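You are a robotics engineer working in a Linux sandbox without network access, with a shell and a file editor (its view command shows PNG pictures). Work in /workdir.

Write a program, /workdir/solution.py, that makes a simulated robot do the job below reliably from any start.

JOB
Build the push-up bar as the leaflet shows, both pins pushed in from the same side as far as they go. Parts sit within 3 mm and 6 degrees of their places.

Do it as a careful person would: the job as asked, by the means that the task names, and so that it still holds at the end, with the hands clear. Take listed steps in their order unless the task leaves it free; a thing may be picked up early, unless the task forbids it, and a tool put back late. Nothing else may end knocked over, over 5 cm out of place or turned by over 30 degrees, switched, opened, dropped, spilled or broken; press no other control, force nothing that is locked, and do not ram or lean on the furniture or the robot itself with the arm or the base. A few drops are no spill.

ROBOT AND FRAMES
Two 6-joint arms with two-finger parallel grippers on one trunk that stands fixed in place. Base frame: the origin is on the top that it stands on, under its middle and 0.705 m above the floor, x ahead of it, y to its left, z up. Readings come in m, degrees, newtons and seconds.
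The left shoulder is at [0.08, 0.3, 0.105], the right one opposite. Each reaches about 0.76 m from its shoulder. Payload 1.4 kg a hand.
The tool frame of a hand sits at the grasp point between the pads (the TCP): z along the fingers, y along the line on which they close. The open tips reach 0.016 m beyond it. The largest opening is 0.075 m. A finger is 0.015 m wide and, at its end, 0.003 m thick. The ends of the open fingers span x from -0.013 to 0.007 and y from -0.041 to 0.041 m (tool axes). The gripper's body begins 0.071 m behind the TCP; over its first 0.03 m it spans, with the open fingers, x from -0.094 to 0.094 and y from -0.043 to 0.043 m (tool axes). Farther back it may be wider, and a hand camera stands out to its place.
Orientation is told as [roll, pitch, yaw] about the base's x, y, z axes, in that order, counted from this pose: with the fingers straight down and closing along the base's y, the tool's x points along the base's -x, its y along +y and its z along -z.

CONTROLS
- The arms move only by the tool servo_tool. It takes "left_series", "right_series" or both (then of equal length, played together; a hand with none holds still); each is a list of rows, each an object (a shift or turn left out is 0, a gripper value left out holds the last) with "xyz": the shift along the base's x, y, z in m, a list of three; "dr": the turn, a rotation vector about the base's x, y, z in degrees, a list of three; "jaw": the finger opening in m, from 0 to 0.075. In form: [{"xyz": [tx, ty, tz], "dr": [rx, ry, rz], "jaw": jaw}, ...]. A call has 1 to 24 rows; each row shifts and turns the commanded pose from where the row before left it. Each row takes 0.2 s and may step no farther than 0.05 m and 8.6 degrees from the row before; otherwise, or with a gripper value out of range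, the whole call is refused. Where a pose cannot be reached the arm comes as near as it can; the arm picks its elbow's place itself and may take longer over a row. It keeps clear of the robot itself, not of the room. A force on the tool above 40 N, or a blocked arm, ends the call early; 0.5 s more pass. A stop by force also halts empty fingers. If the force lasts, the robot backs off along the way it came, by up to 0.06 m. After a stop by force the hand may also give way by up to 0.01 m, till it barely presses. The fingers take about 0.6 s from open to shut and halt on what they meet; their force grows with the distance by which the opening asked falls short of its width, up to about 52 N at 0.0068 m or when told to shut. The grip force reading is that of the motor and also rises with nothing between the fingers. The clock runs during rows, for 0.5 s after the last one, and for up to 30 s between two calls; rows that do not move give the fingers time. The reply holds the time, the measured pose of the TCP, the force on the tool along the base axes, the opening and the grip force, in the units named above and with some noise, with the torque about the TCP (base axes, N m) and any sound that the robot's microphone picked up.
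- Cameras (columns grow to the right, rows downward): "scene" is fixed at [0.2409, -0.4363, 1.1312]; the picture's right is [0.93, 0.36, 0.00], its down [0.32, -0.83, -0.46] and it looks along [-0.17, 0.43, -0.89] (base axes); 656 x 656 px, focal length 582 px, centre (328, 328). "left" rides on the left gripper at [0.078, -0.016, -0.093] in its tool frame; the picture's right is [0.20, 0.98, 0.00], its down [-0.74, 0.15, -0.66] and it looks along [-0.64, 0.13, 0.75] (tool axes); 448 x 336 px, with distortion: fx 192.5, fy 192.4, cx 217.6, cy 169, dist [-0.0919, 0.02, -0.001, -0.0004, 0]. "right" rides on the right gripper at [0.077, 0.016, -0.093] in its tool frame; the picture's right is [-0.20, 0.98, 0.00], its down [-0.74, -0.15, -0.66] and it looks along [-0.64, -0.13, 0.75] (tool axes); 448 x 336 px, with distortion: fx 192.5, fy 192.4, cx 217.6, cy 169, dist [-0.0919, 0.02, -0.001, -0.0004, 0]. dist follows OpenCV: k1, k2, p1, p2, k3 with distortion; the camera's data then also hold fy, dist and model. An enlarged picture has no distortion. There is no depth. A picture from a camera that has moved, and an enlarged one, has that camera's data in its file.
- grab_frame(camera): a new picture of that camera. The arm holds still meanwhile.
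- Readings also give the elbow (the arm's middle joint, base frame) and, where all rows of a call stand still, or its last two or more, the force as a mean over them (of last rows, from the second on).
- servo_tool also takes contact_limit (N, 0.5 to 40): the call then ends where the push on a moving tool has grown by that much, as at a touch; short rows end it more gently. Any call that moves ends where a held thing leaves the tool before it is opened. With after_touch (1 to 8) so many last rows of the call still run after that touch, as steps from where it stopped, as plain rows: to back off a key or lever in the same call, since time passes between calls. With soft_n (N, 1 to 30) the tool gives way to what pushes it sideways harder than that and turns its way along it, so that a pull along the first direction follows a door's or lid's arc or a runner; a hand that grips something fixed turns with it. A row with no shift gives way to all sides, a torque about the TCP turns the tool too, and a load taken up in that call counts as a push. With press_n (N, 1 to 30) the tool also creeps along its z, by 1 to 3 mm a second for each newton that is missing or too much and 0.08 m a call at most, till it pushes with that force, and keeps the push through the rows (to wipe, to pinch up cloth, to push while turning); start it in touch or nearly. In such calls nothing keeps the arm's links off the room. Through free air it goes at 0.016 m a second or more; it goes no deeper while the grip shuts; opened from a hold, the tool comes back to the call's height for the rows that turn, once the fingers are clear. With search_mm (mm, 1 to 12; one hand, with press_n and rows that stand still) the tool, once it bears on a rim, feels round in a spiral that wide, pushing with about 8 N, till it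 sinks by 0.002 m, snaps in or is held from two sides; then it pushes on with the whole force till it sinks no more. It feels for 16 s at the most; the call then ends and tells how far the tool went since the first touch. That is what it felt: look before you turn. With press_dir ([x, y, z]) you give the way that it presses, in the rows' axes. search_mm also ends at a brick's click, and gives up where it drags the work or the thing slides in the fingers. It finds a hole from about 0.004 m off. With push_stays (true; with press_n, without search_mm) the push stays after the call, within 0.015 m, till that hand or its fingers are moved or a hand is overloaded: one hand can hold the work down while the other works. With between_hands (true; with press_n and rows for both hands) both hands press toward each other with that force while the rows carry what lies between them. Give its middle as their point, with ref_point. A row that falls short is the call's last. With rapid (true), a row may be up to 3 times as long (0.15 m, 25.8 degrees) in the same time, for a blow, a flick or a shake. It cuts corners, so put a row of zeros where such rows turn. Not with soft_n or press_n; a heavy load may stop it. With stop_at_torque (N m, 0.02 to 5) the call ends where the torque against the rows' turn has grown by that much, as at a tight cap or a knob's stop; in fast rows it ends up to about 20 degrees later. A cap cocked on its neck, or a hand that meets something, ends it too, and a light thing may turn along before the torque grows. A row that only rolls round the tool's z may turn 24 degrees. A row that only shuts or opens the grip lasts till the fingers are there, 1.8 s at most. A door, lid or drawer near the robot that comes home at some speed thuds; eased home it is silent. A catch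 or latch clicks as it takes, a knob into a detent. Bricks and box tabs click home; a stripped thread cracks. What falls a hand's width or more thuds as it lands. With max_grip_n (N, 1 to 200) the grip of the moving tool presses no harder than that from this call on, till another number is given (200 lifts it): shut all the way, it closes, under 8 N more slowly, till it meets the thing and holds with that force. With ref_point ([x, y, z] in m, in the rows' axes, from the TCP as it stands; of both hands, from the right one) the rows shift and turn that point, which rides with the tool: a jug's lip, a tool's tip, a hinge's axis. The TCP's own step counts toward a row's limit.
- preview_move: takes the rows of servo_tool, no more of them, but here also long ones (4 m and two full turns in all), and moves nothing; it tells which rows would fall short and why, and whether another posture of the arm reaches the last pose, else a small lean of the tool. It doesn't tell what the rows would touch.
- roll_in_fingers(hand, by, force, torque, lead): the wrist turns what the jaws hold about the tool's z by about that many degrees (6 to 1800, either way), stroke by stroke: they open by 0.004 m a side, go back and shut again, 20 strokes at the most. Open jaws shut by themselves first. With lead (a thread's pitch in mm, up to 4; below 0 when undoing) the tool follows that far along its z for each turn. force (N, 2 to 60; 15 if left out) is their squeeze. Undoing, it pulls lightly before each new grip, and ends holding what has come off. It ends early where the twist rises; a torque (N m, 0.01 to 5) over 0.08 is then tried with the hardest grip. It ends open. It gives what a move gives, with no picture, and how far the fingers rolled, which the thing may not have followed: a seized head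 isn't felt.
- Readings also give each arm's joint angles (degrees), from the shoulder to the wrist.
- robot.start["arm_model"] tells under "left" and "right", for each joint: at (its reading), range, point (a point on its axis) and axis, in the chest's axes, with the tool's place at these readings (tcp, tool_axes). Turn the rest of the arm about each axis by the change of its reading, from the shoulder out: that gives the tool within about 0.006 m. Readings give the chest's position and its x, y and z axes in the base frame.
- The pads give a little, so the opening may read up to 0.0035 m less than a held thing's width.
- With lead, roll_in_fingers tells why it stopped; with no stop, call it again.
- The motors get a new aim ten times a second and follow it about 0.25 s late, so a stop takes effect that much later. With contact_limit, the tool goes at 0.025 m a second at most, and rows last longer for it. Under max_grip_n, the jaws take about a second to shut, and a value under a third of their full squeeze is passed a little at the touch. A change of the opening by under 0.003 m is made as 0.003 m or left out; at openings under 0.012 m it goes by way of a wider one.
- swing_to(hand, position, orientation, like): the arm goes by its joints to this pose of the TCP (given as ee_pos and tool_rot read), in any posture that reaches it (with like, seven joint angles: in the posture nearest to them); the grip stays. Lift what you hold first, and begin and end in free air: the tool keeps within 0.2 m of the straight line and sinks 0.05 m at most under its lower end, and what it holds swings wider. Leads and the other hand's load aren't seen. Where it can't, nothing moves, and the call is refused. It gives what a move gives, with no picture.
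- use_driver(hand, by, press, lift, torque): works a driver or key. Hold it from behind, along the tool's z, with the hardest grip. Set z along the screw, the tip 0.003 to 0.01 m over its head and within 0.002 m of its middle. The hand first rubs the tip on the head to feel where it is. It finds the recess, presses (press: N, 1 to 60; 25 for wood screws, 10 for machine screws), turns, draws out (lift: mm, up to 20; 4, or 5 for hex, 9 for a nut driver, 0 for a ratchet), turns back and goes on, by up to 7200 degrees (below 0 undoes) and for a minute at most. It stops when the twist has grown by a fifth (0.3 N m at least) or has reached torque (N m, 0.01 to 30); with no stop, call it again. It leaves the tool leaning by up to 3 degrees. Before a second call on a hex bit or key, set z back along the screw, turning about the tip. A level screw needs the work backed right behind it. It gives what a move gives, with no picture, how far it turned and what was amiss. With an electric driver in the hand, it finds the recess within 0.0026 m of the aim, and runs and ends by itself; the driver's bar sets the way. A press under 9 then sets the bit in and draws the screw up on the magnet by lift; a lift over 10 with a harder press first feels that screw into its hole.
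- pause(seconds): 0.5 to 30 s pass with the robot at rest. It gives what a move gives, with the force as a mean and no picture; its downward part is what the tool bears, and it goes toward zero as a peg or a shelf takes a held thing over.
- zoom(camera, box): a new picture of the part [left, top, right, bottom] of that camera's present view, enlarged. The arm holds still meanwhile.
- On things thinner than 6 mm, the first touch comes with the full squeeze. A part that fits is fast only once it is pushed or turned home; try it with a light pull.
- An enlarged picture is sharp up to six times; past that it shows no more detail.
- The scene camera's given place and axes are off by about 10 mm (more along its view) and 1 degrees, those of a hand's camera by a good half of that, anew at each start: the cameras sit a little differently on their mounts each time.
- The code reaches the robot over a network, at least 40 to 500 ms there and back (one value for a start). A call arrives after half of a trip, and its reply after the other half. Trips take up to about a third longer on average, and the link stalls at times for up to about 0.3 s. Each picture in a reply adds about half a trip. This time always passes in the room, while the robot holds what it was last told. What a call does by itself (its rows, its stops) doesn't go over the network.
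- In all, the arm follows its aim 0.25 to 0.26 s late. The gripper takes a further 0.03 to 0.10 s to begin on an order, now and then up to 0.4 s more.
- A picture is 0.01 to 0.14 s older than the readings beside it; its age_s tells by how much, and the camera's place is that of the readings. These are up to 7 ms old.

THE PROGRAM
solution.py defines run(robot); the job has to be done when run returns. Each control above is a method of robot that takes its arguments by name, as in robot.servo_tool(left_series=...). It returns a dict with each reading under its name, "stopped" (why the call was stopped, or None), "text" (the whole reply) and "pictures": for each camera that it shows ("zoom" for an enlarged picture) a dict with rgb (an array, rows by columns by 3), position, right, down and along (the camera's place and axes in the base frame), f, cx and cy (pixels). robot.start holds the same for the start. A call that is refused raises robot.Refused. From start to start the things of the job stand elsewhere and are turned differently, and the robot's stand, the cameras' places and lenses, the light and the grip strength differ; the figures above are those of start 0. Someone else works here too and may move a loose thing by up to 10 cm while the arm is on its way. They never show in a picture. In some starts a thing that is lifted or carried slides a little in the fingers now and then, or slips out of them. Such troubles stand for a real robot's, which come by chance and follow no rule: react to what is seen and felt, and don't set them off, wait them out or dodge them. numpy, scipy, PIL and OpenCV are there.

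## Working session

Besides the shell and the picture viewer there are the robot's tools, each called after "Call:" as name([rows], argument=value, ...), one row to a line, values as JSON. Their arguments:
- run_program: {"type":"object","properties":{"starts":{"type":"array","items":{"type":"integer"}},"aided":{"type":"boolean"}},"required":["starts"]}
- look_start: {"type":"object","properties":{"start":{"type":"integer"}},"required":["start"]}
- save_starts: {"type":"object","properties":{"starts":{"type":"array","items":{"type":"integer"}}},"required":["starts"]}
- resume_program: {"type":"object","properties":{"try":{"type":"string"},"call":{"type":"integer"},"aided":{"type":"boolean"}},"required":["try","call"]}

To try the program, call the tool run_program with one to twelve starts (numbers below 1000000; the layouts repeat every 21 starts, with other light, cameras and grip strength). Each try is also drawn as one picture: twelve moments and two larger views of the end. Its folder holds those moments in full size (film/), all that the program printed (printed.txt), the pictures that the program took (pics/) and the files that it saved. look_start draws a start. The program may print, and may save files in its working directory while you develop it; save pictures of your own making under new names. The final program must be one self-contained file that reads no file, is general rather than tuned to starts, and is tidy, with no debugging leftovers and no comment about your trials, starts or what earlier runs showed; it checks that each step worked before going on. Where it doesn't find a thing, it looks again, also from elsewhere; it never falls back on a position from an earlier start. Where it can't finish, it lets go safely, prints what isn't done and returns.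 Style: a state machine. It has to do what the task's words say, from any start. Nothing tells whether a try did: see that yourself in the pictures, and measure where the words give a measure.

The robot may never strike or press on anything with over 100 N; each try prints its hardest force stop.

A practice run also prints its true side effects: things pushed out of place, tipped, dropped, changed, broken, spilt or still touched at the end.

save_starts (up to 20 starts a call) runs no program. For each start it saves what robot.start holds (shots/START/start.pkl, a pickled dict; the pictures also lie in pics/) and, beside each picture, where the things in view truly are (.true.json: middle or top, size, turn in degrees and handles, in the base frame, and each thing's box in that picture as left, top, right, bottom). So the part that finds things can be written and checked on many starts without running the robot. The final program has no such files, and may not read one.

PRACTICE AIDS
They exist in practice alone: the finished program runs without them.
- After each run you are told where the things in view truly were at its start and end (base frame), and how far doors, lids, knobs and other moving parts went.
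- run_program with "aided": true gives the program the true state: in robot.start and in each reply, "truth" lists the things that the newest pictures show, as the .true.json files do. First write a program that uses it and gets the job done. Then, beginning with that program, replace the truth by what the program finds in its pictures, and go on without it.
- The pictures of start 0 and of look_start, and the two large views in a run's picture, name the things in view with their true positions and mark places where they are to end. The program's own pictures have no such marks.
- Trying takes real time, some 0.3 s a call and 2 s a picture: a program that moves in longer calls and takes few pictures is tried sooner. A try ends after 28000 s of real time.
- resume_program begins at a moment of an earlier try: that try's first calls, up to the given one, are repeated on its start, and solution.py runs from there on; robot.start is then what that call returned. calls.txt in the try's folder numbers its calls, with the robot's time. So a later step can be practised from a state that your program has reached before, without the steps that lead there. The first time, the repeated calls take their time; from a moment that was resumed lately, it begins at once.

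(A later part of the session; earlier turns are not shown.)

```bash
cd /workdir && cat src/head.py src/kin.py src/shapes.py src/kinds.py
```

```text
"""Builds the push-up bar: two uprights into the sole, the grip bar into their forks,
then both locking pins from one side.

Every thing has a model whose edges are fitted to the pictures of the scene camera and the
hand cameras. A planner picks grasps that the arm can reach both where a part lies and where
it belongs. The state machine at the end of the file works through the leaflet's steps.
"""
import contextlib
import enum
import itertools
import math
from dataclasses import dataclass, field, replace

import cv2
import numpy as np
from scipy.linalg import block_diag
from scipy.spatial import ConvexHull
from scipy.spatial.transform import Rotation


class Setback(Exception):
    """A step has not gone as planned."""


# ---------------------------------------------------------------- geometry

EX, EY, EZ = np.eye(3)


def unit(v):
    v = np.asarray(v, float)
    return v / np.linalg.norm(v)


def rot(vector):
    """Rotation matrix of a rotation vector in radians."""
    return cv2.Rodrigues(np.array(vector, float).reshape(3, 1))[0]


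def turn(axis, degrees):
    return rot(axis * math.radians(degrees))


def rotvec(matrix):
    return Rotation.from_matrix(matrix).as_rotvec()


def pose(position=(0, 0, 0), rotation=None):
    out = np.eye(4)
    out[:3, 3] = position
    if rotation is not None:
        out[:3, :3] = rotation
    return out


def inv(t):
    return pose(-t[:3, :3].T @ t[:3, 3], t[:3, :3].T)


def apply(t, points):
    return np.asarray(points, float) @ t[:3, :3].T + t[:3, 3]


def shifted(t, shift):
    return pose(t[:3, 3] + shift, t[:3, :3])


def nudged(t, twist):
    """A pose moved by a shift and a turn in its own axes."""
    return t @ pose(twist[:3], rot(twist[3:]))


def twist_to(a, b):
    step = inv(a) @ b
    return np.r_[step[:3, 3], rotvec(step[:3, :3])]


def gap(a, b):
    """Distance in m and angle in degrees between two poses."""
    twist = twist_to(a, b)
    return np.linalg.norm(twist[:3]), math.degrees(np.linalg.norm(twist[3:]))


def between(a, b, share):
    return nudged(a, share * twist_to(a, b))


def spread(mm, degrees):
    """Covariance of a pose from its standard deviations, one or three of each kind."""
    return np.diag(np.r_[np.ones(3) * mm / 1000, np.ones(3) * np.radians(degrees)] ** 2 + 1e-12)


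# -------------------------------------------------------------- kinematics

TOOL_DOWN = np.diag([-1.0, 1.0, -1.0])
JOINT_LOW = np.array([-148.0, -88, 2, -88, 2, -118])
JOINT_HIGH = np.array([173.0, 118, 175, 88, 178, 118])
UPPER_ARM, FOREARM, FOREARM_RISE, WRIST_LINK = 0.264, 0.245, 0.06, 0.074
SHOULDER_OUT, SHOULDER_UP = 0.02, 0.105
WRIST_TO_TCP = np.array([0.044, 0.0, 0.1662])
SIDE = {"left": 1.0, "right": -1.0}


def arm_foot(hand):
    return np.array([0.06, 0.3 * SIDE[hand], 0.0])


def links(hand, q):
    """Poses of the foot, the upper arm, the forearm, the wrist link and the tool."""
    s = SIDE[hand]
    foot = pose(arm_foot(hand), turn(EZ, -s * q[0]))
    upper = foot @ pose([SHOULDER_OUT, 0, SHOULDER_UP], turn(EY, q[1]))
    fore = upper @ pose([0, 0, UPPER_ARM], turn(EY, q[2] - 90))
    wrist = fore @ pose([FOREARM, 0, FOREARM_RISE], turn(EY, q[3] - 90))
    roll = turn(EX, s * (q[4] - 90)) @ turn(EZ, s * q[5]) @ TOOL_DOWN
    return foot, upper, fore, wrist, wrist @ pose(roll @ WRIST_TO_TCP - WRIST_LINK * EZ, roll)


def forward(hand, q):
    return links(hand, q)[-1]


def inverse(hand, tool):
    """Joint angles for a tool pose (elbow up), or None beyond the arm's length."""
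    s = SIDE[hand]
    wrist = tool[:3, 3] - tool[:3, :3] @ WRIST_TO_TCP - arm_foot(hand)
    bearing = math.degrees(math.atan2(wrist[1], wrist[0]))
    r = turn(EZ, -bearing) @ tool[:3, :3] @ TOOL_DOWN
    pitch = math.atan2(r[0, 2], r[2, 2])
    roll = -math.asin(max(-1.0, min(1.0, r[1, 2])))
    spin = math.atan2(r[1, 0], r[1, 1])
    out = math.hypot(wrist[0], wrist[1]) + WRIST_LINK * math.sin(pitch) - SHOULDER_OUT
    up = wrist[2] + WRIST_LINK * math.cos(pitch) - SHOULDER_UP
    lower = math.hypot(FOREARM, FOREARM_RISE)
    cosine = (out * out + up * up - UPPER_ARM ** 2 - lower ** 2) / (2 * UPPER_ARM * lower)
    if abs(cosine) >= 1:
        return None
    bend = math.acos(cosine)
    q2 = math.atan2(out, up) - math.atan2(lower * math.sin(bend), UPPER_ARM + lower * cosine)
    q3 = bend + math.atan2(FOREARM_RISE, FOREARM)
    q4 = pitch - q2 - q3 + math.pi
    return np.array([-s * bearing, *np.degrees([q2, q3, q4]),
                     90 + s * math.degrees(roll), s * math.degrees(spin)])


def joint_margin(q):
    """Degrees left to the nearest joint stop, or to a stretched elbow."""
    if q is None:
        return -90.0
    return float(min((q - JOINT_LOW).min(), (JOINT_HIGH - q).min(), (q[2] - 20) / 2))


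def read_tool(reply, hand):
    rotation = Rotation.from_euler("xyz", reply[hand + "_tool_rot"], degrees=True).as_matrix()
    return pose(reply[hand + "_ee_pos"], rotation @ TOOL_DOWN)


# ------------------------------------------------------------------ shapes

def rectangle(length, width):
    return np.array([[-1, -1], [1, -1], [1, 1], [-1, 1]]) * [length / 2, width / 2]


def circle(radius, count=20):
    angles = np.arange(count) * 2 * math.pi / count
    return radius * np.c_[np.cos(angles), np.sin(angles)]


def rounded(length, width, radius, count=4):
    angles = np.linspace(0, math.pi / 2, count + 1)
    centres = rectangle(length - 2 * radius, width - 2 * radius)
    return np.vstack([c + radius * np.c_[np.cos(angles + k), np.sin(angles + k)]
                      for k, c in zip(np.radians([180, 270, 0, 90]), centres)])


def level(outline, z):
    return np.c_[outline, np.full(len(outline), z)]


def corners(xs, ys, zs):
    return np.array(list(itertools.product(xs, ys, zs)), float)


def rod(a, b, radius):
    """Corners of an eight-sided rod from a to b."""
    across = np.linalg.svd([np.subtract(b, a)])[2][1:]
    return np.vstack([end + circle(radius * 1.05, 8) @ across for end in (a, b)])


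class Shape:
    """Edges that can show in a picture, and convex solids that hide or block other things.
    An edge marked as smooth shows only where it is part of the silhouette."""

    def __init__(self, margin=-0.0002):
        self.margin = margin
        self.edges, self.solids, self.hulls = np.zeros((0, 13)), [], []

    def edge(self, a, b, face1, face2, smooth=False):
        stops = np.linspace(a, b, math.ceil(np.linalg.norm(b - a) / 0.025) + 1)
        self.edges = np.vstack([self.edges, *([*p, *q, *face1, *face2, smooth] for p, q in zip(stops, stops[1:]))])

    def solid(self, points):
        planes = ConvexHull(points).equations
        self.solids.append(planes[np.unique(planes.round(6), axis=0, return_index=True)[1]])
        self.hulls.append(np.array(points, float))
        return self

    def prism(self, outline, low, high, frame=np.eye(4), caps=(0, 1), smooth=False):
        """The edges of an anticlockwise outline in the frame's x-y plane, drawn out along its z."""
        ring = [apply(frame, level(outline, z)) for z in (low, high)]
        axis = frame[:3, 2]
        sides = [unit(np.cross(b - a, axis)) for a, b in zip(ring[0], np.roll(ring[0], -1, 0))]
        for i, side in enumerate(sides):
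            self.edge(ring[0][i], ring[1][i], sides[i - 1], side, smooth)
            for cap in caps:
                after = ring[cap][(i + 1) % len(sides)]
                self.edge(ring[cap][i], after, side, axis * (2 * cap - 1), smooth)
        return self

    def block(self, size, low, high, at=(0, 0), caps=(0, 1)):
        outline = rectangle(*size) + at
        self.prism(outline, low, high, caps=caps)
        return self.solid(np.vstack([level(outline, low), level(outline, high)]))

    def lathe(self, profile, frame=np.eye(4), rims=None, count=36):
        """A convex profile of (radius, z), from low to high, turned about the frame's z."""
        rings = [apply(frame, level(circle(r, count), z)) for r, z in profile]
        steps = np.diff([(0, profile[0][1]), *profile, (0, profile[-1][1])], axis=0)
        outward = circle(1, 2 * count)[1::2]
        faces = [level(dz * outward, -dr) @ frame[:3, :3].T / math.hypot(dr, dz) for dr, dz in steps]
        for k, ring in enumerate(rings):
            for i in range(count):
                self.edge(ring[i], ring[(i + 1) % count], faces[k][i], faces[k + 1][i],
                          rims is not None and k not in rims)
                if k:
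                    self.edge(rings[k - 1][i], ring[i], faces[k][i - 1], faces[k][i], True)
        return self.solid(np.vstack([ring[::2] for ring in rings]))

    def loft(self, sections):
        """The silhouette of a body through four-cornered sections; the first is its tip."""
        for k, (a, b) in enumerate(zip(sections, sections[1:])):
            middle, faces = (a.mean(0) + b.mean(0)) / 2, []
            for i, j in zip(range(4), (1, 2, 3, 0)):
                face = unit(np.cross(a[j] - b[i], b[j] - a[i]))
                faces.append(face * np.sign(face @ ((a[i] + a[j] + b[i] + b[j]) / 4 - middle)))
            for i in range(4):
                self.edge(a[i], b[i], faces[i - 1], faces[i], True)
                if k == 0:
                    self.edge(a[i], a[(i + 1) % 4], faces[i], EZ, True)
            self.solid(np.vstack([a, b]))
        return self

    def opening(self, outline, frame):
        """The rim of a hole in the face whose outward normal is the frame's z."""
        ring = apply(frame, level(outline, 0))
        for a, b in zip(ring, np.roll(ring, -1, 0)):
            self.edge(a, b, frame[:3, 2], frame[:3, 2])
        return self


class Body:
    """A thing or camera, placed relative to its parent (none: the base frame)."""

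    def __init__(self, name, shape=None, local=None, parent=None):
        self.name, self.shape, self.parent = name, shape, parent
        self.local = np.eye(4) if local is None else local

    @property
    def pose(self):
        return self.local if self.parent is None else self.parent.pose @ self.local

    def place(self, where, parent=None):
        self.parent = parent
        self.local = where if parent is None else inv(parent.pose) @ where

    def chain(self):
        return [self] + (self.parent.chain() if self.parent else [])

    def cloud(self):
        return apply(self.pose, np.vstack(self.shape.hulls))


class Solids:
    """The solids of some bodies as they stand, in the base frame."""

    def __init__(self, bodies):
        self.planes, self.owners, balls = [], [], []
        for body in bodies:
            where = body.pose
            for planes, hull in zip(body.shape.solids, body.shape.hulls):
                normals = planes[:, :3] @ where[:3, :3].T
                self.planes.append(np.c_[normals, planes[:, 3] - normals @ where[:3, 3]])
                self.owners.append(body)
                middle = hull.mean(0)
                balls.append([*apply(where, middle), np.linalg.norm(hull - middle, axis=1).max()])
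        self.balls, self.stack = np.array(balls), np.vstack(self.planes)
        self.firsts = np.cumsum([0] + [len(planes) for planes in self.planes[:-1]])

    def distance(self, points):
        """At least how far each point is from the nearest solid."""
        heights = self.stack[:, :3] @ points.T + self.stack[:, 3:]
        return np.maximum.reduceat(heights, self.firsts).min(0)

    def hide(self, camera, points, owner=None):
        """Which points of the owner lie behind or in a solid, seen from the camera."""
        eye, hidden = camera.pose[:3, 3], np.zeros(len(points), bool)
        rays, centres = points - eye, self.balls[:, :3] - eye
        lengths, along = np.maximum((rays * rays).sum(1), 1e-12), centres @ rays.T
        share = np.clip(along / lengths, 0, 1)
        apart = (centres * centres).sum(1)[:, None] - 2 * share * along + share * share * lengths
        close = apart < (self.balls[:, 3:] + 0.005) ** 2
        for k in np.flatnonzero(close.any(1)):
            near, planes, body = np.flatnonzero(close[k] & ~hidden), self.planes[k], self.owners[k]
            if body is not camera and len(near):
                margin = -0.0002 if body is owner else body.shape.margin
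                height = planes[:, :3] @ eye + planes[:, 3] - margin
                slope = rays[near] @ planes[:, :3].T
                cut = -height / np.where(np.abs(slope) < 1e-12, 1e-12, slope)
                enter = np.where(slope < -1e-12, cut, 0).max(1)
                leave = np.where(slope >= -1e-12, cut, 1).min(1)
                hidden[near] = np.maximum(enter, 0) < np.minimum(leave, 1)
        return hidden


# ------------------------------------------------------- things of the job

ALONG_X = pose(rotation=np.array([EY, EZ, EX]).T)
SOLE_HEIGHT, SOCKET_X, TENON = 0.024, 0.105, 0.016
UPRIGHT_HALF, UPRIGHT_TOP, HOLE_Z = 0.025, 0.1, 0.078
BAR_RADIUS, PIN_RADIUS, PIN_HEAD, PIN_SHAFT = 0.018, 0.009, 0.018, 0.056
TRAY_FLOOR, RACK_TOP = 0.004, 0.02
SOCKET = rectangle(0.021, 0.031)


def facing_y(side, y, x, z):
    return pose([x, side * y, z], turn(EX, -90 * side))


def sole_shape():
    """Origin in the middle of the top face. It stands on low feet."""
    shape = Shape().block((0.27, 0.1), 0.003 - SOLE_HEIGHT, 0)
    for end in (-1, 1):
        shape.opening(SOCKET, pose([end * SOCKET_X, 0, 0]))
    return shape


def socket_shape():
    return Shape().opening(SOCKET, np.eye(4)).solid(np.vstack([level(SOCKET, z) for z in (-TENON, 0)]))


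def upright_shape():
    """Origin in the middle of the shoulder, the slot along x."""
    half, xs = 0.0249, (-0.0149, 0.0149)
    cheek = [(half, 0.0942), (0.0221, 0.0998), (0.011, 0.0998), (0.0075, 0.0942), (0.0075, 0.0602)]
    outline = np.array([(-half, 0), (half, 0), *cheek, *[(-y, z) for y, z in cheek[::-1]]])
    shape = Shape().prism(outline, *xs, ALONG_X).solid(corners(xs, (-half, half), (0, 0.0602)))
    for side in (-1, 1):
        section = cheek[:4] + [(0.0075, 0.05), (half, 0.05)]
        shape.solid([[x, side * y, z] for x in xs for y, z in section])
        shape.opening(circle(0.0048), facing_y(side, half, 0, HOLE_Z))
    return shape.block((0.0198, 0.0298), -TENON, 0, caps=(0,))


def bar_shape():
    """Origin in the middle, the length along x, the holes along y."""
    shape = Shape().lathe([(0.0179, -0.0886), (0.0179, 0.0886)], ALONG_X)
    for end in (-1, 1):
        shape.block((0.031, 0.0135), -BAR_RADIUS, BAR_RADIUS, at=(end * 0.1045, 0))
        for side in (-1, 1):
            shape.opening(circle(0.0053), facing_y(side, 0.00675, end * SOCKET_X, 0))
    return shape


def pin_shape():
    """Origin under the head, the shaft along -z."""
    head = [(0.008, 0), (PIN_RADIUS, 0.001), (PIN_RADIUS, PIN_HEAD - 0.002), (0.007, PIN_HEAD)]
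    shaft = [(0.0016, -PIN_SHAFT), (0.004, 0.0024 - PIN_SHAFT), (0.004, 0)]
    return Shape().lathe(head, rims=(1, 2)).lathe(shaft, rims=(1,))


def tray_shape():
    """Origin on the table under the middle; with the rack, the pin holders and the bar's clips."""
    shape = Shape().prism(rounded(0.301, 0.22, 0.0215), 0.002, 0.011, smooth=True)
    shape.solid(corners((-0.14, 0.14), (-0.1, 0.1), (0, TRAY_FLOOR)))
    shape.block((0.12, 0.054), TRAY_FLOOR, RACK_TOP, at=(-0.07, 0.055))
    for x in (-0.105, -0.035):
        shape.opening(rectangle(0.022, 0.032), pose([x, 0.055, RACK_TOP]))
    for x in (0.04, 0.105):
        shape.lathe([(0.012, TRAY_FLOOR), (0.012, 0.028)], pose([x, 0.055, 0]))
        shape.opening(circle(0.0068), pose([x, 0.055, 0.028]))
    for s in (-1, 1):
        shape.solid(corners((-0.135, 0.135), (s * 0.105, s * 0.109), (0.003, 0.01)))
        shape.solid(corners((s * 0.145, s * 0.149), (-0.095, 0.095), (0.003, 0.01)))
        for y in (-0.0655, -0.0445):
            shape.solid(corners((s * 0.097, s * 0.113), (y - 0.003, y + 0.003), (TRAY_FLOOR, 0.018)))
    return shape


# ----------------------------------------------------------- robot's shape

def stand_shape():
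    """The arms' base plates and the camera pole, in the base frame."""
    shape = Shape(margin=0.003)
    for hand in SIDE:
        plate = rounded(0.07, 0.2, 0.007, 1) + arm_foot(hand)[:2]
        shape.prism(plate, 0, 0.002, smooth=True)
    shape.solid(rod((0, 0, 0), (0, 0, 0.045), 0.052)).solid(rod((0, 0, 0), (0, 0, 0.1), 0.036))
    return shape.solid(rod((0, 0, 0), (0, 0, 0.8), 0.021)).solid(rod((0, 0, 0.7), (0, 0, 0.85), 0.06))


def link_shapes():
    """Foot, upper arm, forearm and wrist link, each in the frame that links() gives."""
    sets = [
        [rod((0, 0, 0.003), (0, 0, 0.07), 0.038), rod((0.02, -0.04, 0.105), (0.02, 0.04, 0.105), 0.04)],
        [corners((-0.035, 0.035), (-0.04, 0.04), (0, UPPER_ARM + 0.04))],
        [corners((-0.04, 0.07), (-0.045, 0.045), (-0.03, 0.09)),
         corners((0.05, FOREARM + 0.03), (-0.033, 0.033), (0.03, 0.09))],
        [corners((-0.03, 0.035), (-0.035, 0.035), (-0.06, 0.03)),
         rod((0.03, 0, -WRIST_LINK), (0.085, 0, -WRIST_LINK), 0.03)],
    ]
    shapes = [Shape(margin=0.012) for _ in sets]
    for shape, solids in zip(shapes, sets):
        for points in solids:
            shape.solid(points)
    return shapes


def palm_shape():
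    shape = Shape(margin=0.005).solid(corners((-0.094, 0.012), (-0.043, 0.043), (-0.09, -0.06)))
    shape.solid(rod((-0.044, 0, -0.085), (-0.044, 0, -0.18), 0.03))
    return shape.solid(rod((-0.02, 0, -0.125), (0.06, 0, -0.12), 0.008))


def finger_sections(side):
    """Cross sections of a finger from its tip back, with its pad in the plane y = 0."""
    table = [(0.016, 0.0057, -0.0047, 0.0029, 0.0026), (0.0, 0.0068, -0.0184, 0.0047, 0.006),
             (-0.02, 0.0085, -0.0316, 0.0087, 0.0118), (-0.04, 0.0089, -0.0453, 0.0168, 0.02),
             (-0.052, 0.01, -0.092, 0.028, 0.028), (-0.07, 0.01, -0.092, 0.032, 0.032)]
    return np.array([[(front, 0, z), (front, side * thick, z), (back, side * stout, z), (back, 0, z)]
                     for z, front, back, thick, stout in table])


def finger_shape(side):
    sections = finger_sections(side)
    shape = Shape(margin=0.002).loft(sections[:4])
    return shape.solid(np.vstack(sections[3:5])).solid(np.vstack(sections[4:]))


# ------------------------------------------------------------------- kinds

@dataclass
class Grasp:
    pose: np.ndarray        # of the tool, in the part's frame
    width: float
    cost: float


@dataclass
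class Kind:
    """What is known about a sort of thing before it is seen."""
    name: str
    shape: Shape
    tint: tuple             # log red/green, log blue/green and log brightness, then their tolerances
    restings: list          # poses in which it can lie on a top, but for a turn about z
    twins: list = field(default_factory=lambda: [np.eye(4)])    # poses in which it looks the same
    grasps: list = field(default_factory=list)


def spin(axis, degrees):
    return pose(rotation=turn(axis, degrees))


def nearest_twin(kind, where, like):
    """Of the poses that look the same as where, the one turned least from like."""
    return max((where @ twin for twin in kind.twins), key=lambda t: (t[:3, :3] * like[:3, :3]).sum())


def leaning_grasp(point, degrees, reach=0.0, frame=np.eye(4)):
    """A tool that closes along the frame's y on a point which lies reach beyond its TCP,
    with the frame's -z that many degrees from the fingers toward the camera."""
    return frame @ pose(point, turn(EY, -degrees) @ TOOL_DOWN) @ pose([0, 0, -reach])


def upright_kind():
    grasps = []
    for lean in range(-135, 136, 9):
        cost = min(0.5, abs(lean - 27) / 90)
        height = 0.07 if abs(lean) < 90 else 0.03
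        grasps.append(Grasp(leaning_grasp((0, 0, height), lean), 0.05, cost))
        grasps.append(Grasp(leaning_grasp((0, 0, 0.05), lean, 0.006), 0.05, cost + 0.1))
        if lean % 2 and abs(lean) > 25:
            grasps.append(Grasp(leaning_grasp((0, 0, 0.05), lean, 0, spin(EZ, 90)), 0.03, cost + 0.2))
    restings = [pose([0, 0, 0.015], turn(EY, 90)), pose([0, 0, UPRIGHT_HALF], turn(EX, 90)),
                pose([0, 0, TENON]), pose([0, 0, UPRIGHT_TOP], turn(EX, 180))]
    return Kind("upright", upright_shape(), (0.19, -0.38, 0.35, 0.1, 0.15, 0.4), restings,
                [spin(EZ, 0), spin(EZ, 180)], grasps)


def bar_kind():
    grasps = [Grasp(leaning_grasp((x, 0, 0), lean, 0.007, spin(EX, roll)), 2 * BAR_RADIUS,
                    abs(lean) / 120 + abs(roll) / 400 + abs(x + 0.01) * 5)
              for x in (-0.02, 0.02) for roll in range(-90, 90, 6) for lean in range(-36, 37, 12)]
    restings = [pose([0, 0, BAR_RADIUS], turn(EX, roll)) for roll in (0, 45, 90, 135)]
    return Kind("grip bar", bar_shape(), (0.33, -0.26, -0.25, 0.1, 0.1, 0.35), restings,
                [spin(EZ, a) @ spin(EX, b) for a in (0, 180) for b in (0, 180)], grasps)


def pin_kind():
    leans = [-110, -100, -90, -75, -60, -52, -45, 0, 45, 52, 60, 75, 83, 90, 97, 104, 111, 118]
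    grasps = [Grasp(leaning_grasp((0, 0, 0.012), lean, 0.009), 2 * PIN_RADIUS, abs(lean) / 300)
              for lean in leans]
    restings = [pose([0, 0, PIN_RADIUS], turn(EY, 85)), pose([0, 0, PIN_HEAD], turn(EY, 180))]
    return Kind("pin", pin_shape(), (0.95, -0.1, -0.5, 0.3, 0.25, 0.6), restings,
                [spin(EZ, a) for a in range(0, 360, 10)], grasps)


def sole_kind():
    return Kind("sole", sole_shape(), (0.0, 0.02, -0.5, 0.14, 0.14, 0.45), [pose([0, 0, SOLE_HEIGHT])],
                [spin(EZ, 0), spin(EZ, 180)])


def tray_kind():
    return Kind("tray", tray_shape(), (-0.3, 0.25, -0.2, 0.2, 0.17, 0.5), [np.eye(4)])


class Thing(Body):
    def __init__(self, kind, local=None, parent=None):
        super().__init__(kind.name, kind.shape, local, parent)
        self.kind = kind
```

```bash
cd /workdir && cat src/vis.py src/find.py
```

```text
# ---------------------------------------------------------------- pictures

FAINT = 3.0
GAMMA = 2.2


def camera_pose(data):
    axes = np.array([data["right"], data["down"], data["along"]], float).T
    return pose(data["position"], Rotation.from_matrix(axes).as_matrix())


def project(camera, f, centre, points):
    """Pixels and depths of points in the base frame."""
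    local = apply(inv(camera.pose), points)
    depth = np.maximum(local[..., 2], 1e-3)
    return local[..., :2] * (f / depth[..., None]) + centre, local[..., 2]


def doubled(normals):
    """Directions with their angles doubled, so that opposite ones are alike."""
    return np.c_[normals[:, 0] ** 2 - normals[:, 1] ** 2, 2 * normals[:, 0] * normals[:, 1]]


class Picture:
    def __init__(self, data, camera):
        self.camera, self.rgb = camera, np.asarray(data["rgb"])
        self.f, self.centre = data["f"], np.array([data["cx"], data["cy"]]) - 0.5
        self.size = np.array(self.rgb.shape[1::-1])
        values = self.rgb.astype(np.float32)
        self.tone = cv2.GaussianBlur(np.sqrt(values + 12) * 20, (0, 0), 0.8)
        self.light = cv2.GaussianBlur((values / 255) ** GAMMA, (0, 0), 0.8)
        self.fields = {}

    def project(self, points):
        return project(self.camera, self.f, self.centre, points)

    def shows(self, points, solids, owner=None):
        pixels, depth = self.project(points)
        shown = ((pixels > 3) & (pixels < self.size - 4)).all(-1) & (depth > 0.02)
        if shown.any():
            shown[shown] = ~solids.hide(self.camera, points[shown], owner)
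        return shown

    def outline(self, body, solids, spacing=5.0, whole=False):
        """Points along the visible edges of a body, and their directions, in its own frame.
        With whole, also those beyond the picture's border."""
        edges, where = body.shape.edges, body.pose
        sight = apply(inv(where), self.camera.pose[:3, 3]) - (edges[:, :3] + edges[:, 3:6]) / 2
        sight /= np.linalg.norm(sight, axis=1)[:, None]
        one, two = (edges[:, 6:9] * sight).sum(1), (edges[:, 9:12] * sight).sum(1)
        edges = edges[np.where(edges[:, 12] > 0, one * two < 0, np.maximum(one, two) > 0.08)]
        a, b = edges[:, :3], edges[:, 3:6]
        pixels, depth = self.project(apply(where, [a, b]))
        lengths = np.linalg.norm(pixels[1] - pixels[0], axis=1) * (depth.min(0) > 0.02)
        counts = np.diff(np.round(np.r_[0, np.cumsum(np.minimum(lengths, 1000) / spacing)])).astype(int)
        which = np.repeat(np.arange(len(edges)), counts)
        share = (np.arange(len(which)) - np.repeat(np.cumsum(counts) - counts, counts) + 0.5) / counts[which]
        points, ways = a[which] + share[:, None] * (b - a)[which], (b - a)[which]
        placed = apply(where, points)
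        keep = ~solids.hide(self.camera, placed, body) if whole else self.shows(placed, solids, body)
        return points[keep], ways[keep] / np.linalg.norm(ways[keep], axis=1)[:, None]

    def normals(self, body, points, ways):
        where = body.pose
        pixels = self.project(apply(where, points))[0]
        along = self.project(apply(where, points + 1e-4 * ways))[0] - pixels
        along /= np.maximum(np.linalg.norm(along, axis=1), 1e-9)[:, None]
        return pixels, np.c_[-along[:, 1], along[:, 0]]

    def edges_near(self, pixels, normals, reach):
        """For each pixel, the offset along its normal to the likeliest edge, and its contrast.
        Edges are placed by the light itself, where blur moves them to neither side."""
        span, pitch = math.ceil(reach) + 2, 0.5 if reach < 8 else 1.0
        steps = np.arange(-span, span + 0.1, pitch)
        line = pixels[:, None] + steps[None, :, None] * normals[:, None]
        side = 1.5 * np.c_[normals[:, 1], -normals[:, 0]][:, None]

        def slopes(image):
            profile = sum(cv2.remap(image, (line + k * side).astype(np.float32), None, cv2.INTER_LINEAR,
                                    borderMode=cv2.BORDER_REPLICATE) for k in (-1, 0, 1))
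            return np.linalg.norm(profile[:, 2:] - profile[:, :-2], axis=2) / (6 * pitch)

        slope, contrast = slopes(self.light), slopes(self.tone)[:, 1:-1]
        left, mid, right, steps = slope[:, :-2], slope[:, 1:-1], slope[:, 2:], steps[2:-2]
        contrast *= (mid >= left) & (mid > right)
        best = np.arange(len(pixels)), (contrast / (contrast + 12) * np.exp(-(steps / reach) ** 2)).argmax(1)
        left, mid, right = left[best], mid[best], right[best]
        fine = np.clip(0.5 * (right - left) / np.maximum(2 * mid - left - right, 1e-9), -1, 1)
        return steps[best[1]] + pitch * fine, contrast[best]

    def rivalled(self, points, normals, offsets, solids):
        """Which of the edges found at these offsets from some points may belong to other solids."""
        depth = self.project(points)[1]
        step = normals @ self.camera.pose[:3, :2].T * (depth / self.f)[:, None]
        beside = np.vstack([points + step * (offsets + side)[:, None] for side in (-2, 2)])
        return solids.hide(self.camera, beside).reshape(2, -1).any(0)

    def field(self, shrink):
        """Direction (as a doubled angle) and strength of the edges, in a smaller picture."""
        if shrink not in self.fields:
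            small = cv2.resize(self.tone, None, fx=1 / shrink, fy=1 / shrink, interpolation=cv2.INTER_AREA)
            small = cv2.GaussianBlur(small, (0, 0), 0.7)
            gx, gy = cv2.Scharr(small, -1, 1, 0) / 32, cv2.Scharr(small, -1, 0, 1) / 32
            xx, yy, xy = (gx * gx).sum(2), (gy * gy).sum(2), (gx * gy).sum(2)
            power = xx + yy + 1e-6
            scale = np.sqrt(power) / (np.sqrt(power) + 12) / power
            self.fields[shrink] = np.dstack([xx - yy, 2 * xy]) * scale[..., None]
        return self.fields[shrink]

    def reader(self, field, shrink, covers):
        """A function that reads a shrunk field at pixels; blank outside it and behind the covers."""
        open_view = np.ones(field.shape[:2], np.uint8)
        for body in covers:
            for hull in body.shape.hulls if body is not self.camera else []:
                pixels, depth = self.project(apply(body.pose, hull))
                if depth.min() > 0.01:
                    cv2.fillConvexPoly(open_view, cv2.convexHull((pixels / shrink).astype(np.int32)), 0)
        field = np.pad(field * open_view[..., None], ((1, 1), (1, 1), (0, 0))).astype(np.float32)

        def read(pixels):
            cells = np.clip((pixels + 0.5) / shrink + 1, 0, np.array(field.shape[1::-1]) - 1).astype(int)
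            return field[cells[..., 1], cells[..., 0]]

        return read


def strain(twist, doubt):
    """The squared length of twists, counted in standard deviations."""
    return (twist @ np.linalg.inv(doubt) * twist).sum(-1)


def say(ways):
    """Weights for the edge points of a body, which give each of its three directions about the same say."""
    axes = np.abs(ways).argmax(1)
    return 1 / (np.bincount(axes, minlength=3)[axes] + 15.0)


def explore(pictures, bodies, body, doubt, blockers, chance):
    """Moves a body, within a covariance, to where the edges of the bodies suit the pictures best.
    A swarm of guesses is thinned out and scattered anew over ever finer pictures."""
    where, views, shrinks = body.pose, [], (6, 6, 4, 4, 3, 3, 2, 2, 1.5, 1.5)
    for picture in pictures:
        carrier = body in picture.camera.chain()
        covers = [other for other in blockers if carrier and body in other.chain()]
        solids, samples = Solids([other for other in blockers if other not in covers]), np.zeros((0, 6))
        for other in [other for other in bodies if (body in other.chain()) != carrier]:
            points, ways = picture.outline(other, solids, whole=True)
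            pixels, normals = picture.normals(other, points, ways)
            near = (np.abs(pixels - picture.size / 2) < 0.6 * picture.size).all(1)
            points = apply(inv(where) @ other.pose, points[near])
            samples = np.vstack([samples, np.c_[points, doubled(normals[near]), say(ways[near])]])
        if len(samples) > 8:
            weights = samples[:, 5]
            samples = samples[np.searchsorted(np.cumsum(weights) / weights.sum(), (np.arange(150) + 0.5) / 150)]
            readers = {shrink: picture.reader(picture.field(shrink), shrink, covers) for shrink in set(shrinks)}
            views.append((picture, carrier, samples[:, :3], samples[:, 3:5] * weights.sum() / 150, readers))
    swarm = chance.multivariate_normal(np.zeros(6), doubt, 4000)
    for shrink in shrinks if views else []:
        score, shifts = -0.01 * np.sqrt(strain(swarm, doubt)), swarm[:, None, :3]
        turns = Rotation.from_rotvec(swarm[:, 3:]).as_matrix()
        for picture, carrier, points, directions, readers in views:
            moved = (points - shifts) @ turns if carrier else points @ turns.transpose(0, 2, 1) + shifts
            score += np.einsum("spc,pc->s", readers[shrink](picture.project(apply(where, moved))[0]), directions)
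        best = swarm[np.argsort(-score)[:100]]
        a, b, c = best[chance.integers(len(best), size=(3, 1200))]
        swarm = np.vstack([best, a + 0.6 * (b - c)])
    if views:
        body.local = nudged(body.local, swarm[0])


def fit(pictures, bodies, free, blockers, reaches=(6, 4, 3, 3, 2, 2), priors=None, spacing=5.0):
    """Moves the free bodies until the edges of the bodies lie on edges of the pictures.
    free maps a body to its covariance about its prior pose, which gives way to clear evidence.
    The new covariances are returned."""
    order = list(free)
    priors = priors or {body: body.local for body in order}
    for round_, reach in enumerate(reaches):
        if round_ % 2 == 0:
            solids = Solids(blockers)
            rivals = {root: Solids(others) for root in {body.chain()[-1] for body in bodies}
                      for others in [[other for other in blockers if root not in other.chain()]] if others}
            samples = [(p, body, *p.outline(body, solids, spacing)) for p in pictures for body in bodies]
        matches = []
        for picture, body, points, ways in samples:
            if len(points):
                pixels, normals = picture.normals(body, points, ways)
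                offset, contrast = picture.edges_near(pixels, normals, reach)
                weight = (contrast > FAINT) * contrast / (contrast + 10)
                if body.chain()[-1] in rivals:
                    weight *= ~picture.rivalled(apply(body.pose, points), normals, offset, rivals[body.chain()[-1]])
                matches.append((picture, body, points, pixels + offset[:, None] * normals, normals, weight))
        for _ in range(2):
            offs = [twist_to(priors[body], body.local) for body in order]
            matrix = block_diag(*(np.linalg.inv(free[body]) / (1 + strain(off, free[body]) / 15)
                                  for body, off in zip(order, offs)))
            pull = -matrix @ np.concatenate(offs)
            for picture, body, points, targets, normals, weight in matches:
                rows, miss = sensitivity(picture, body, points, targets, normals, order)
                trust = weight / (1 + (miss / (0.3 * reach)) ** 2) ** 2
                matrix += rows.T @ (rows * trust[:, None])
                pull += rows.T @ (miss * trust)
            for body, step in zip(order, np.linalg.solve(matrix, pull).reshape(-1, 6)):
                body.local = nudged(body.local, step)
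    covariance = np.linalg.inv(matrix)
    return {body: covariance[6 * k:6 * k + 6, 6 * k:6 * k + 6] for k, body in enumerate(order)}


def sensitivity(picture, body, points, targets, normals, order):
    """How edge points move along their normals as the free bodies move, and how far they miss."""
    world = apply(body.pose, points)
    pixels, depth = picture.project(world)
    grade = np.c_[normals * picture.f, -((pixels - picture.centre) * normals).sum(1)]
    grade = (grade / np.maximum(depth, 0.01)[:, None]) @ picture.camera.pose[:3, :3].T
    rows = np.zeros((len(world), 6 * len(order)))
    for sign, chain in ((1, body.chain()), (-1, picture.camera.chain())):
        for link in chain:
            if link in order:
                k, where = 6 * order.index(link), link.pose
                rows[:, k:k + 3] += sign * grade @ where[:3, :3]
                rows[:, k + 3:k + 6] += sign * np.cross(world - where[:3, 3], grade) @ where[:3, :3]
    return rows, ((targets - pixels) * normals).sum(1)


def evidence(pictures, bodies, blockers):
    """For every visible edge point of the bodies, how surely it lies on an edge, and its weight."""
    solids, rows = Solids(blockers), [np.zeros((0, 2))]
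    for picture, body in itertools.product(pictures, bodies):
        points, ways = picture.outline(body, solids)
        if len(points):
            offset, contrast = picture.edges_near(*picture.normals(body, points, ways), 3)
            rows.append(np.c_[np.exp(-(offset / 1.3) ** 4) * np.clip(contrast / 3 - 0.7, 0, 1), say(ways)])
    return np.vstack(rows).T


def support(pictures, bodies, blockers):
    """The share of the bodies' visible edge points that lie on an edge, and their number."""
    hits = evidence(pictures, bodies, blockers)[0]
    return hits.sum() / max(len(hits), 1), len(hits)

# ------------------------------------------------------------------ finding

def likeness(colours, kind):
    """How well colours suit a kind of thing, from 0 to 1."""
    red, green, blue = np.moveaxis(np.log(colours.astype(np.float32) + 4), -1, 0)
    tint = np.stack([red - green, blue - green, green - math.log(128)], -1)
    return np.exp(-0.5 * (((tint - kind.tint[:3]) / kind.tint[3:]) ** 2).sum(-1))


def inner_points(thing):
    """Points within the first solid of a thing, where its colour shows."""
    hull = thing.shape.hulls[0]
    return np.random.default_rng(0).dirichlet(np.full(len(hull), 2.5 / len(hull)), 24) @ hull


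def colour_match(picture, thing, blockers):
    points = apply(thing.pose, inner_points(thing))
    points = points[picture.shows(points, Solids([body for body in blockers if body is not thing]))]
    if not len(points):
        return 0.0
    u, v = np.round(picture.project(points)[0]).astype(int).T
    return float(likeness(picture.rgb[v, u], thing.kind).mean())


def propose(picture, thing, centre, radius, ground, covers, count=6):
    """The likeliest resting poses of a thing within a radius of a point, best first.
    ground gives the height of the surface under points."""
    probe = Body(thing.name, thing.shape)
    size = np.linalg.norm(probe.cloud()[:, :2], axis=1).max().clip(0.05)
    pixel = np.linalg.norm(picture.camera.pose[:3, 3] - [*centre[:2], 0]) / picture.f
    shrink = max(1, round(max(radius / 90, size / 40) / pixel))
    edges, step = picture.field(shrink), 1.3 * shrink * pixel
    colours = cv2.resize(picture.rgb, edges.shape[1::-1], interpolation=cv2.INTER_AREA)
    read = picture.reader(np.dstack([edges, likeness(colours, thing.kind)]), shrink, covers)
    marks = np.arange(-radius, radius, step)
    spots = corners(marks, marks, [0])
    spots = spots[np.hypot(*spots[:, :2].T) < radius] + [*centre[:2], 0]
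    spots[:, 2] = ground(spots)

    def votes(at, points):
        return read(picture.project(at[:, None] + points)[0])

    patch = corners(*[np.linspace(-size / 3, size / 3, 4)] * 2, [0.01])
    spots = spots[votes(spots, patch)[..., 2].max(1) > 0.25]
    found, inside = [], inner_points(thing)
    yaws = np.arange(0, 360, math.degrees(1.5 * step / size)) if len(spots) else []
    for resting, yaw in itertools.product(thing.kind.restings, yaws):
        lying = spin(EZ, yaw) @ resting
        probe.local = shifted(lying, spots.mean(0))
        points, ways = picture.outline(probe, Solids([probe]), size / pixel / 6, whole=True)
        direction = doubled(picture.normals(probe, points, ways)[1])
        score = np.einsum("spc,pc->s", votes(spots, apply(lying, points))[..., :2], direction) / len(points)
        best = np.argsort(-score)[:len(spots) // 30 + 5]
        score = score[best] + 0.4 * votes(spots[best], apply(lying, inside))[..., 2].mean(1)
        found.append((score.max(), shifted(lying, spots[best[score.argmax()]])))
    chosen = []
    for _, where in sorted(found, key=lambda item: -item[0]):
        if all(distance > 0.01 or angle > 12 for distance, angle in
               (gap(where, nearest_twin(thing.kind, other, where)) for other in chosen)):
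            chosen.append(where)
        if len(chosen) == count:
            break
    return chosen
```

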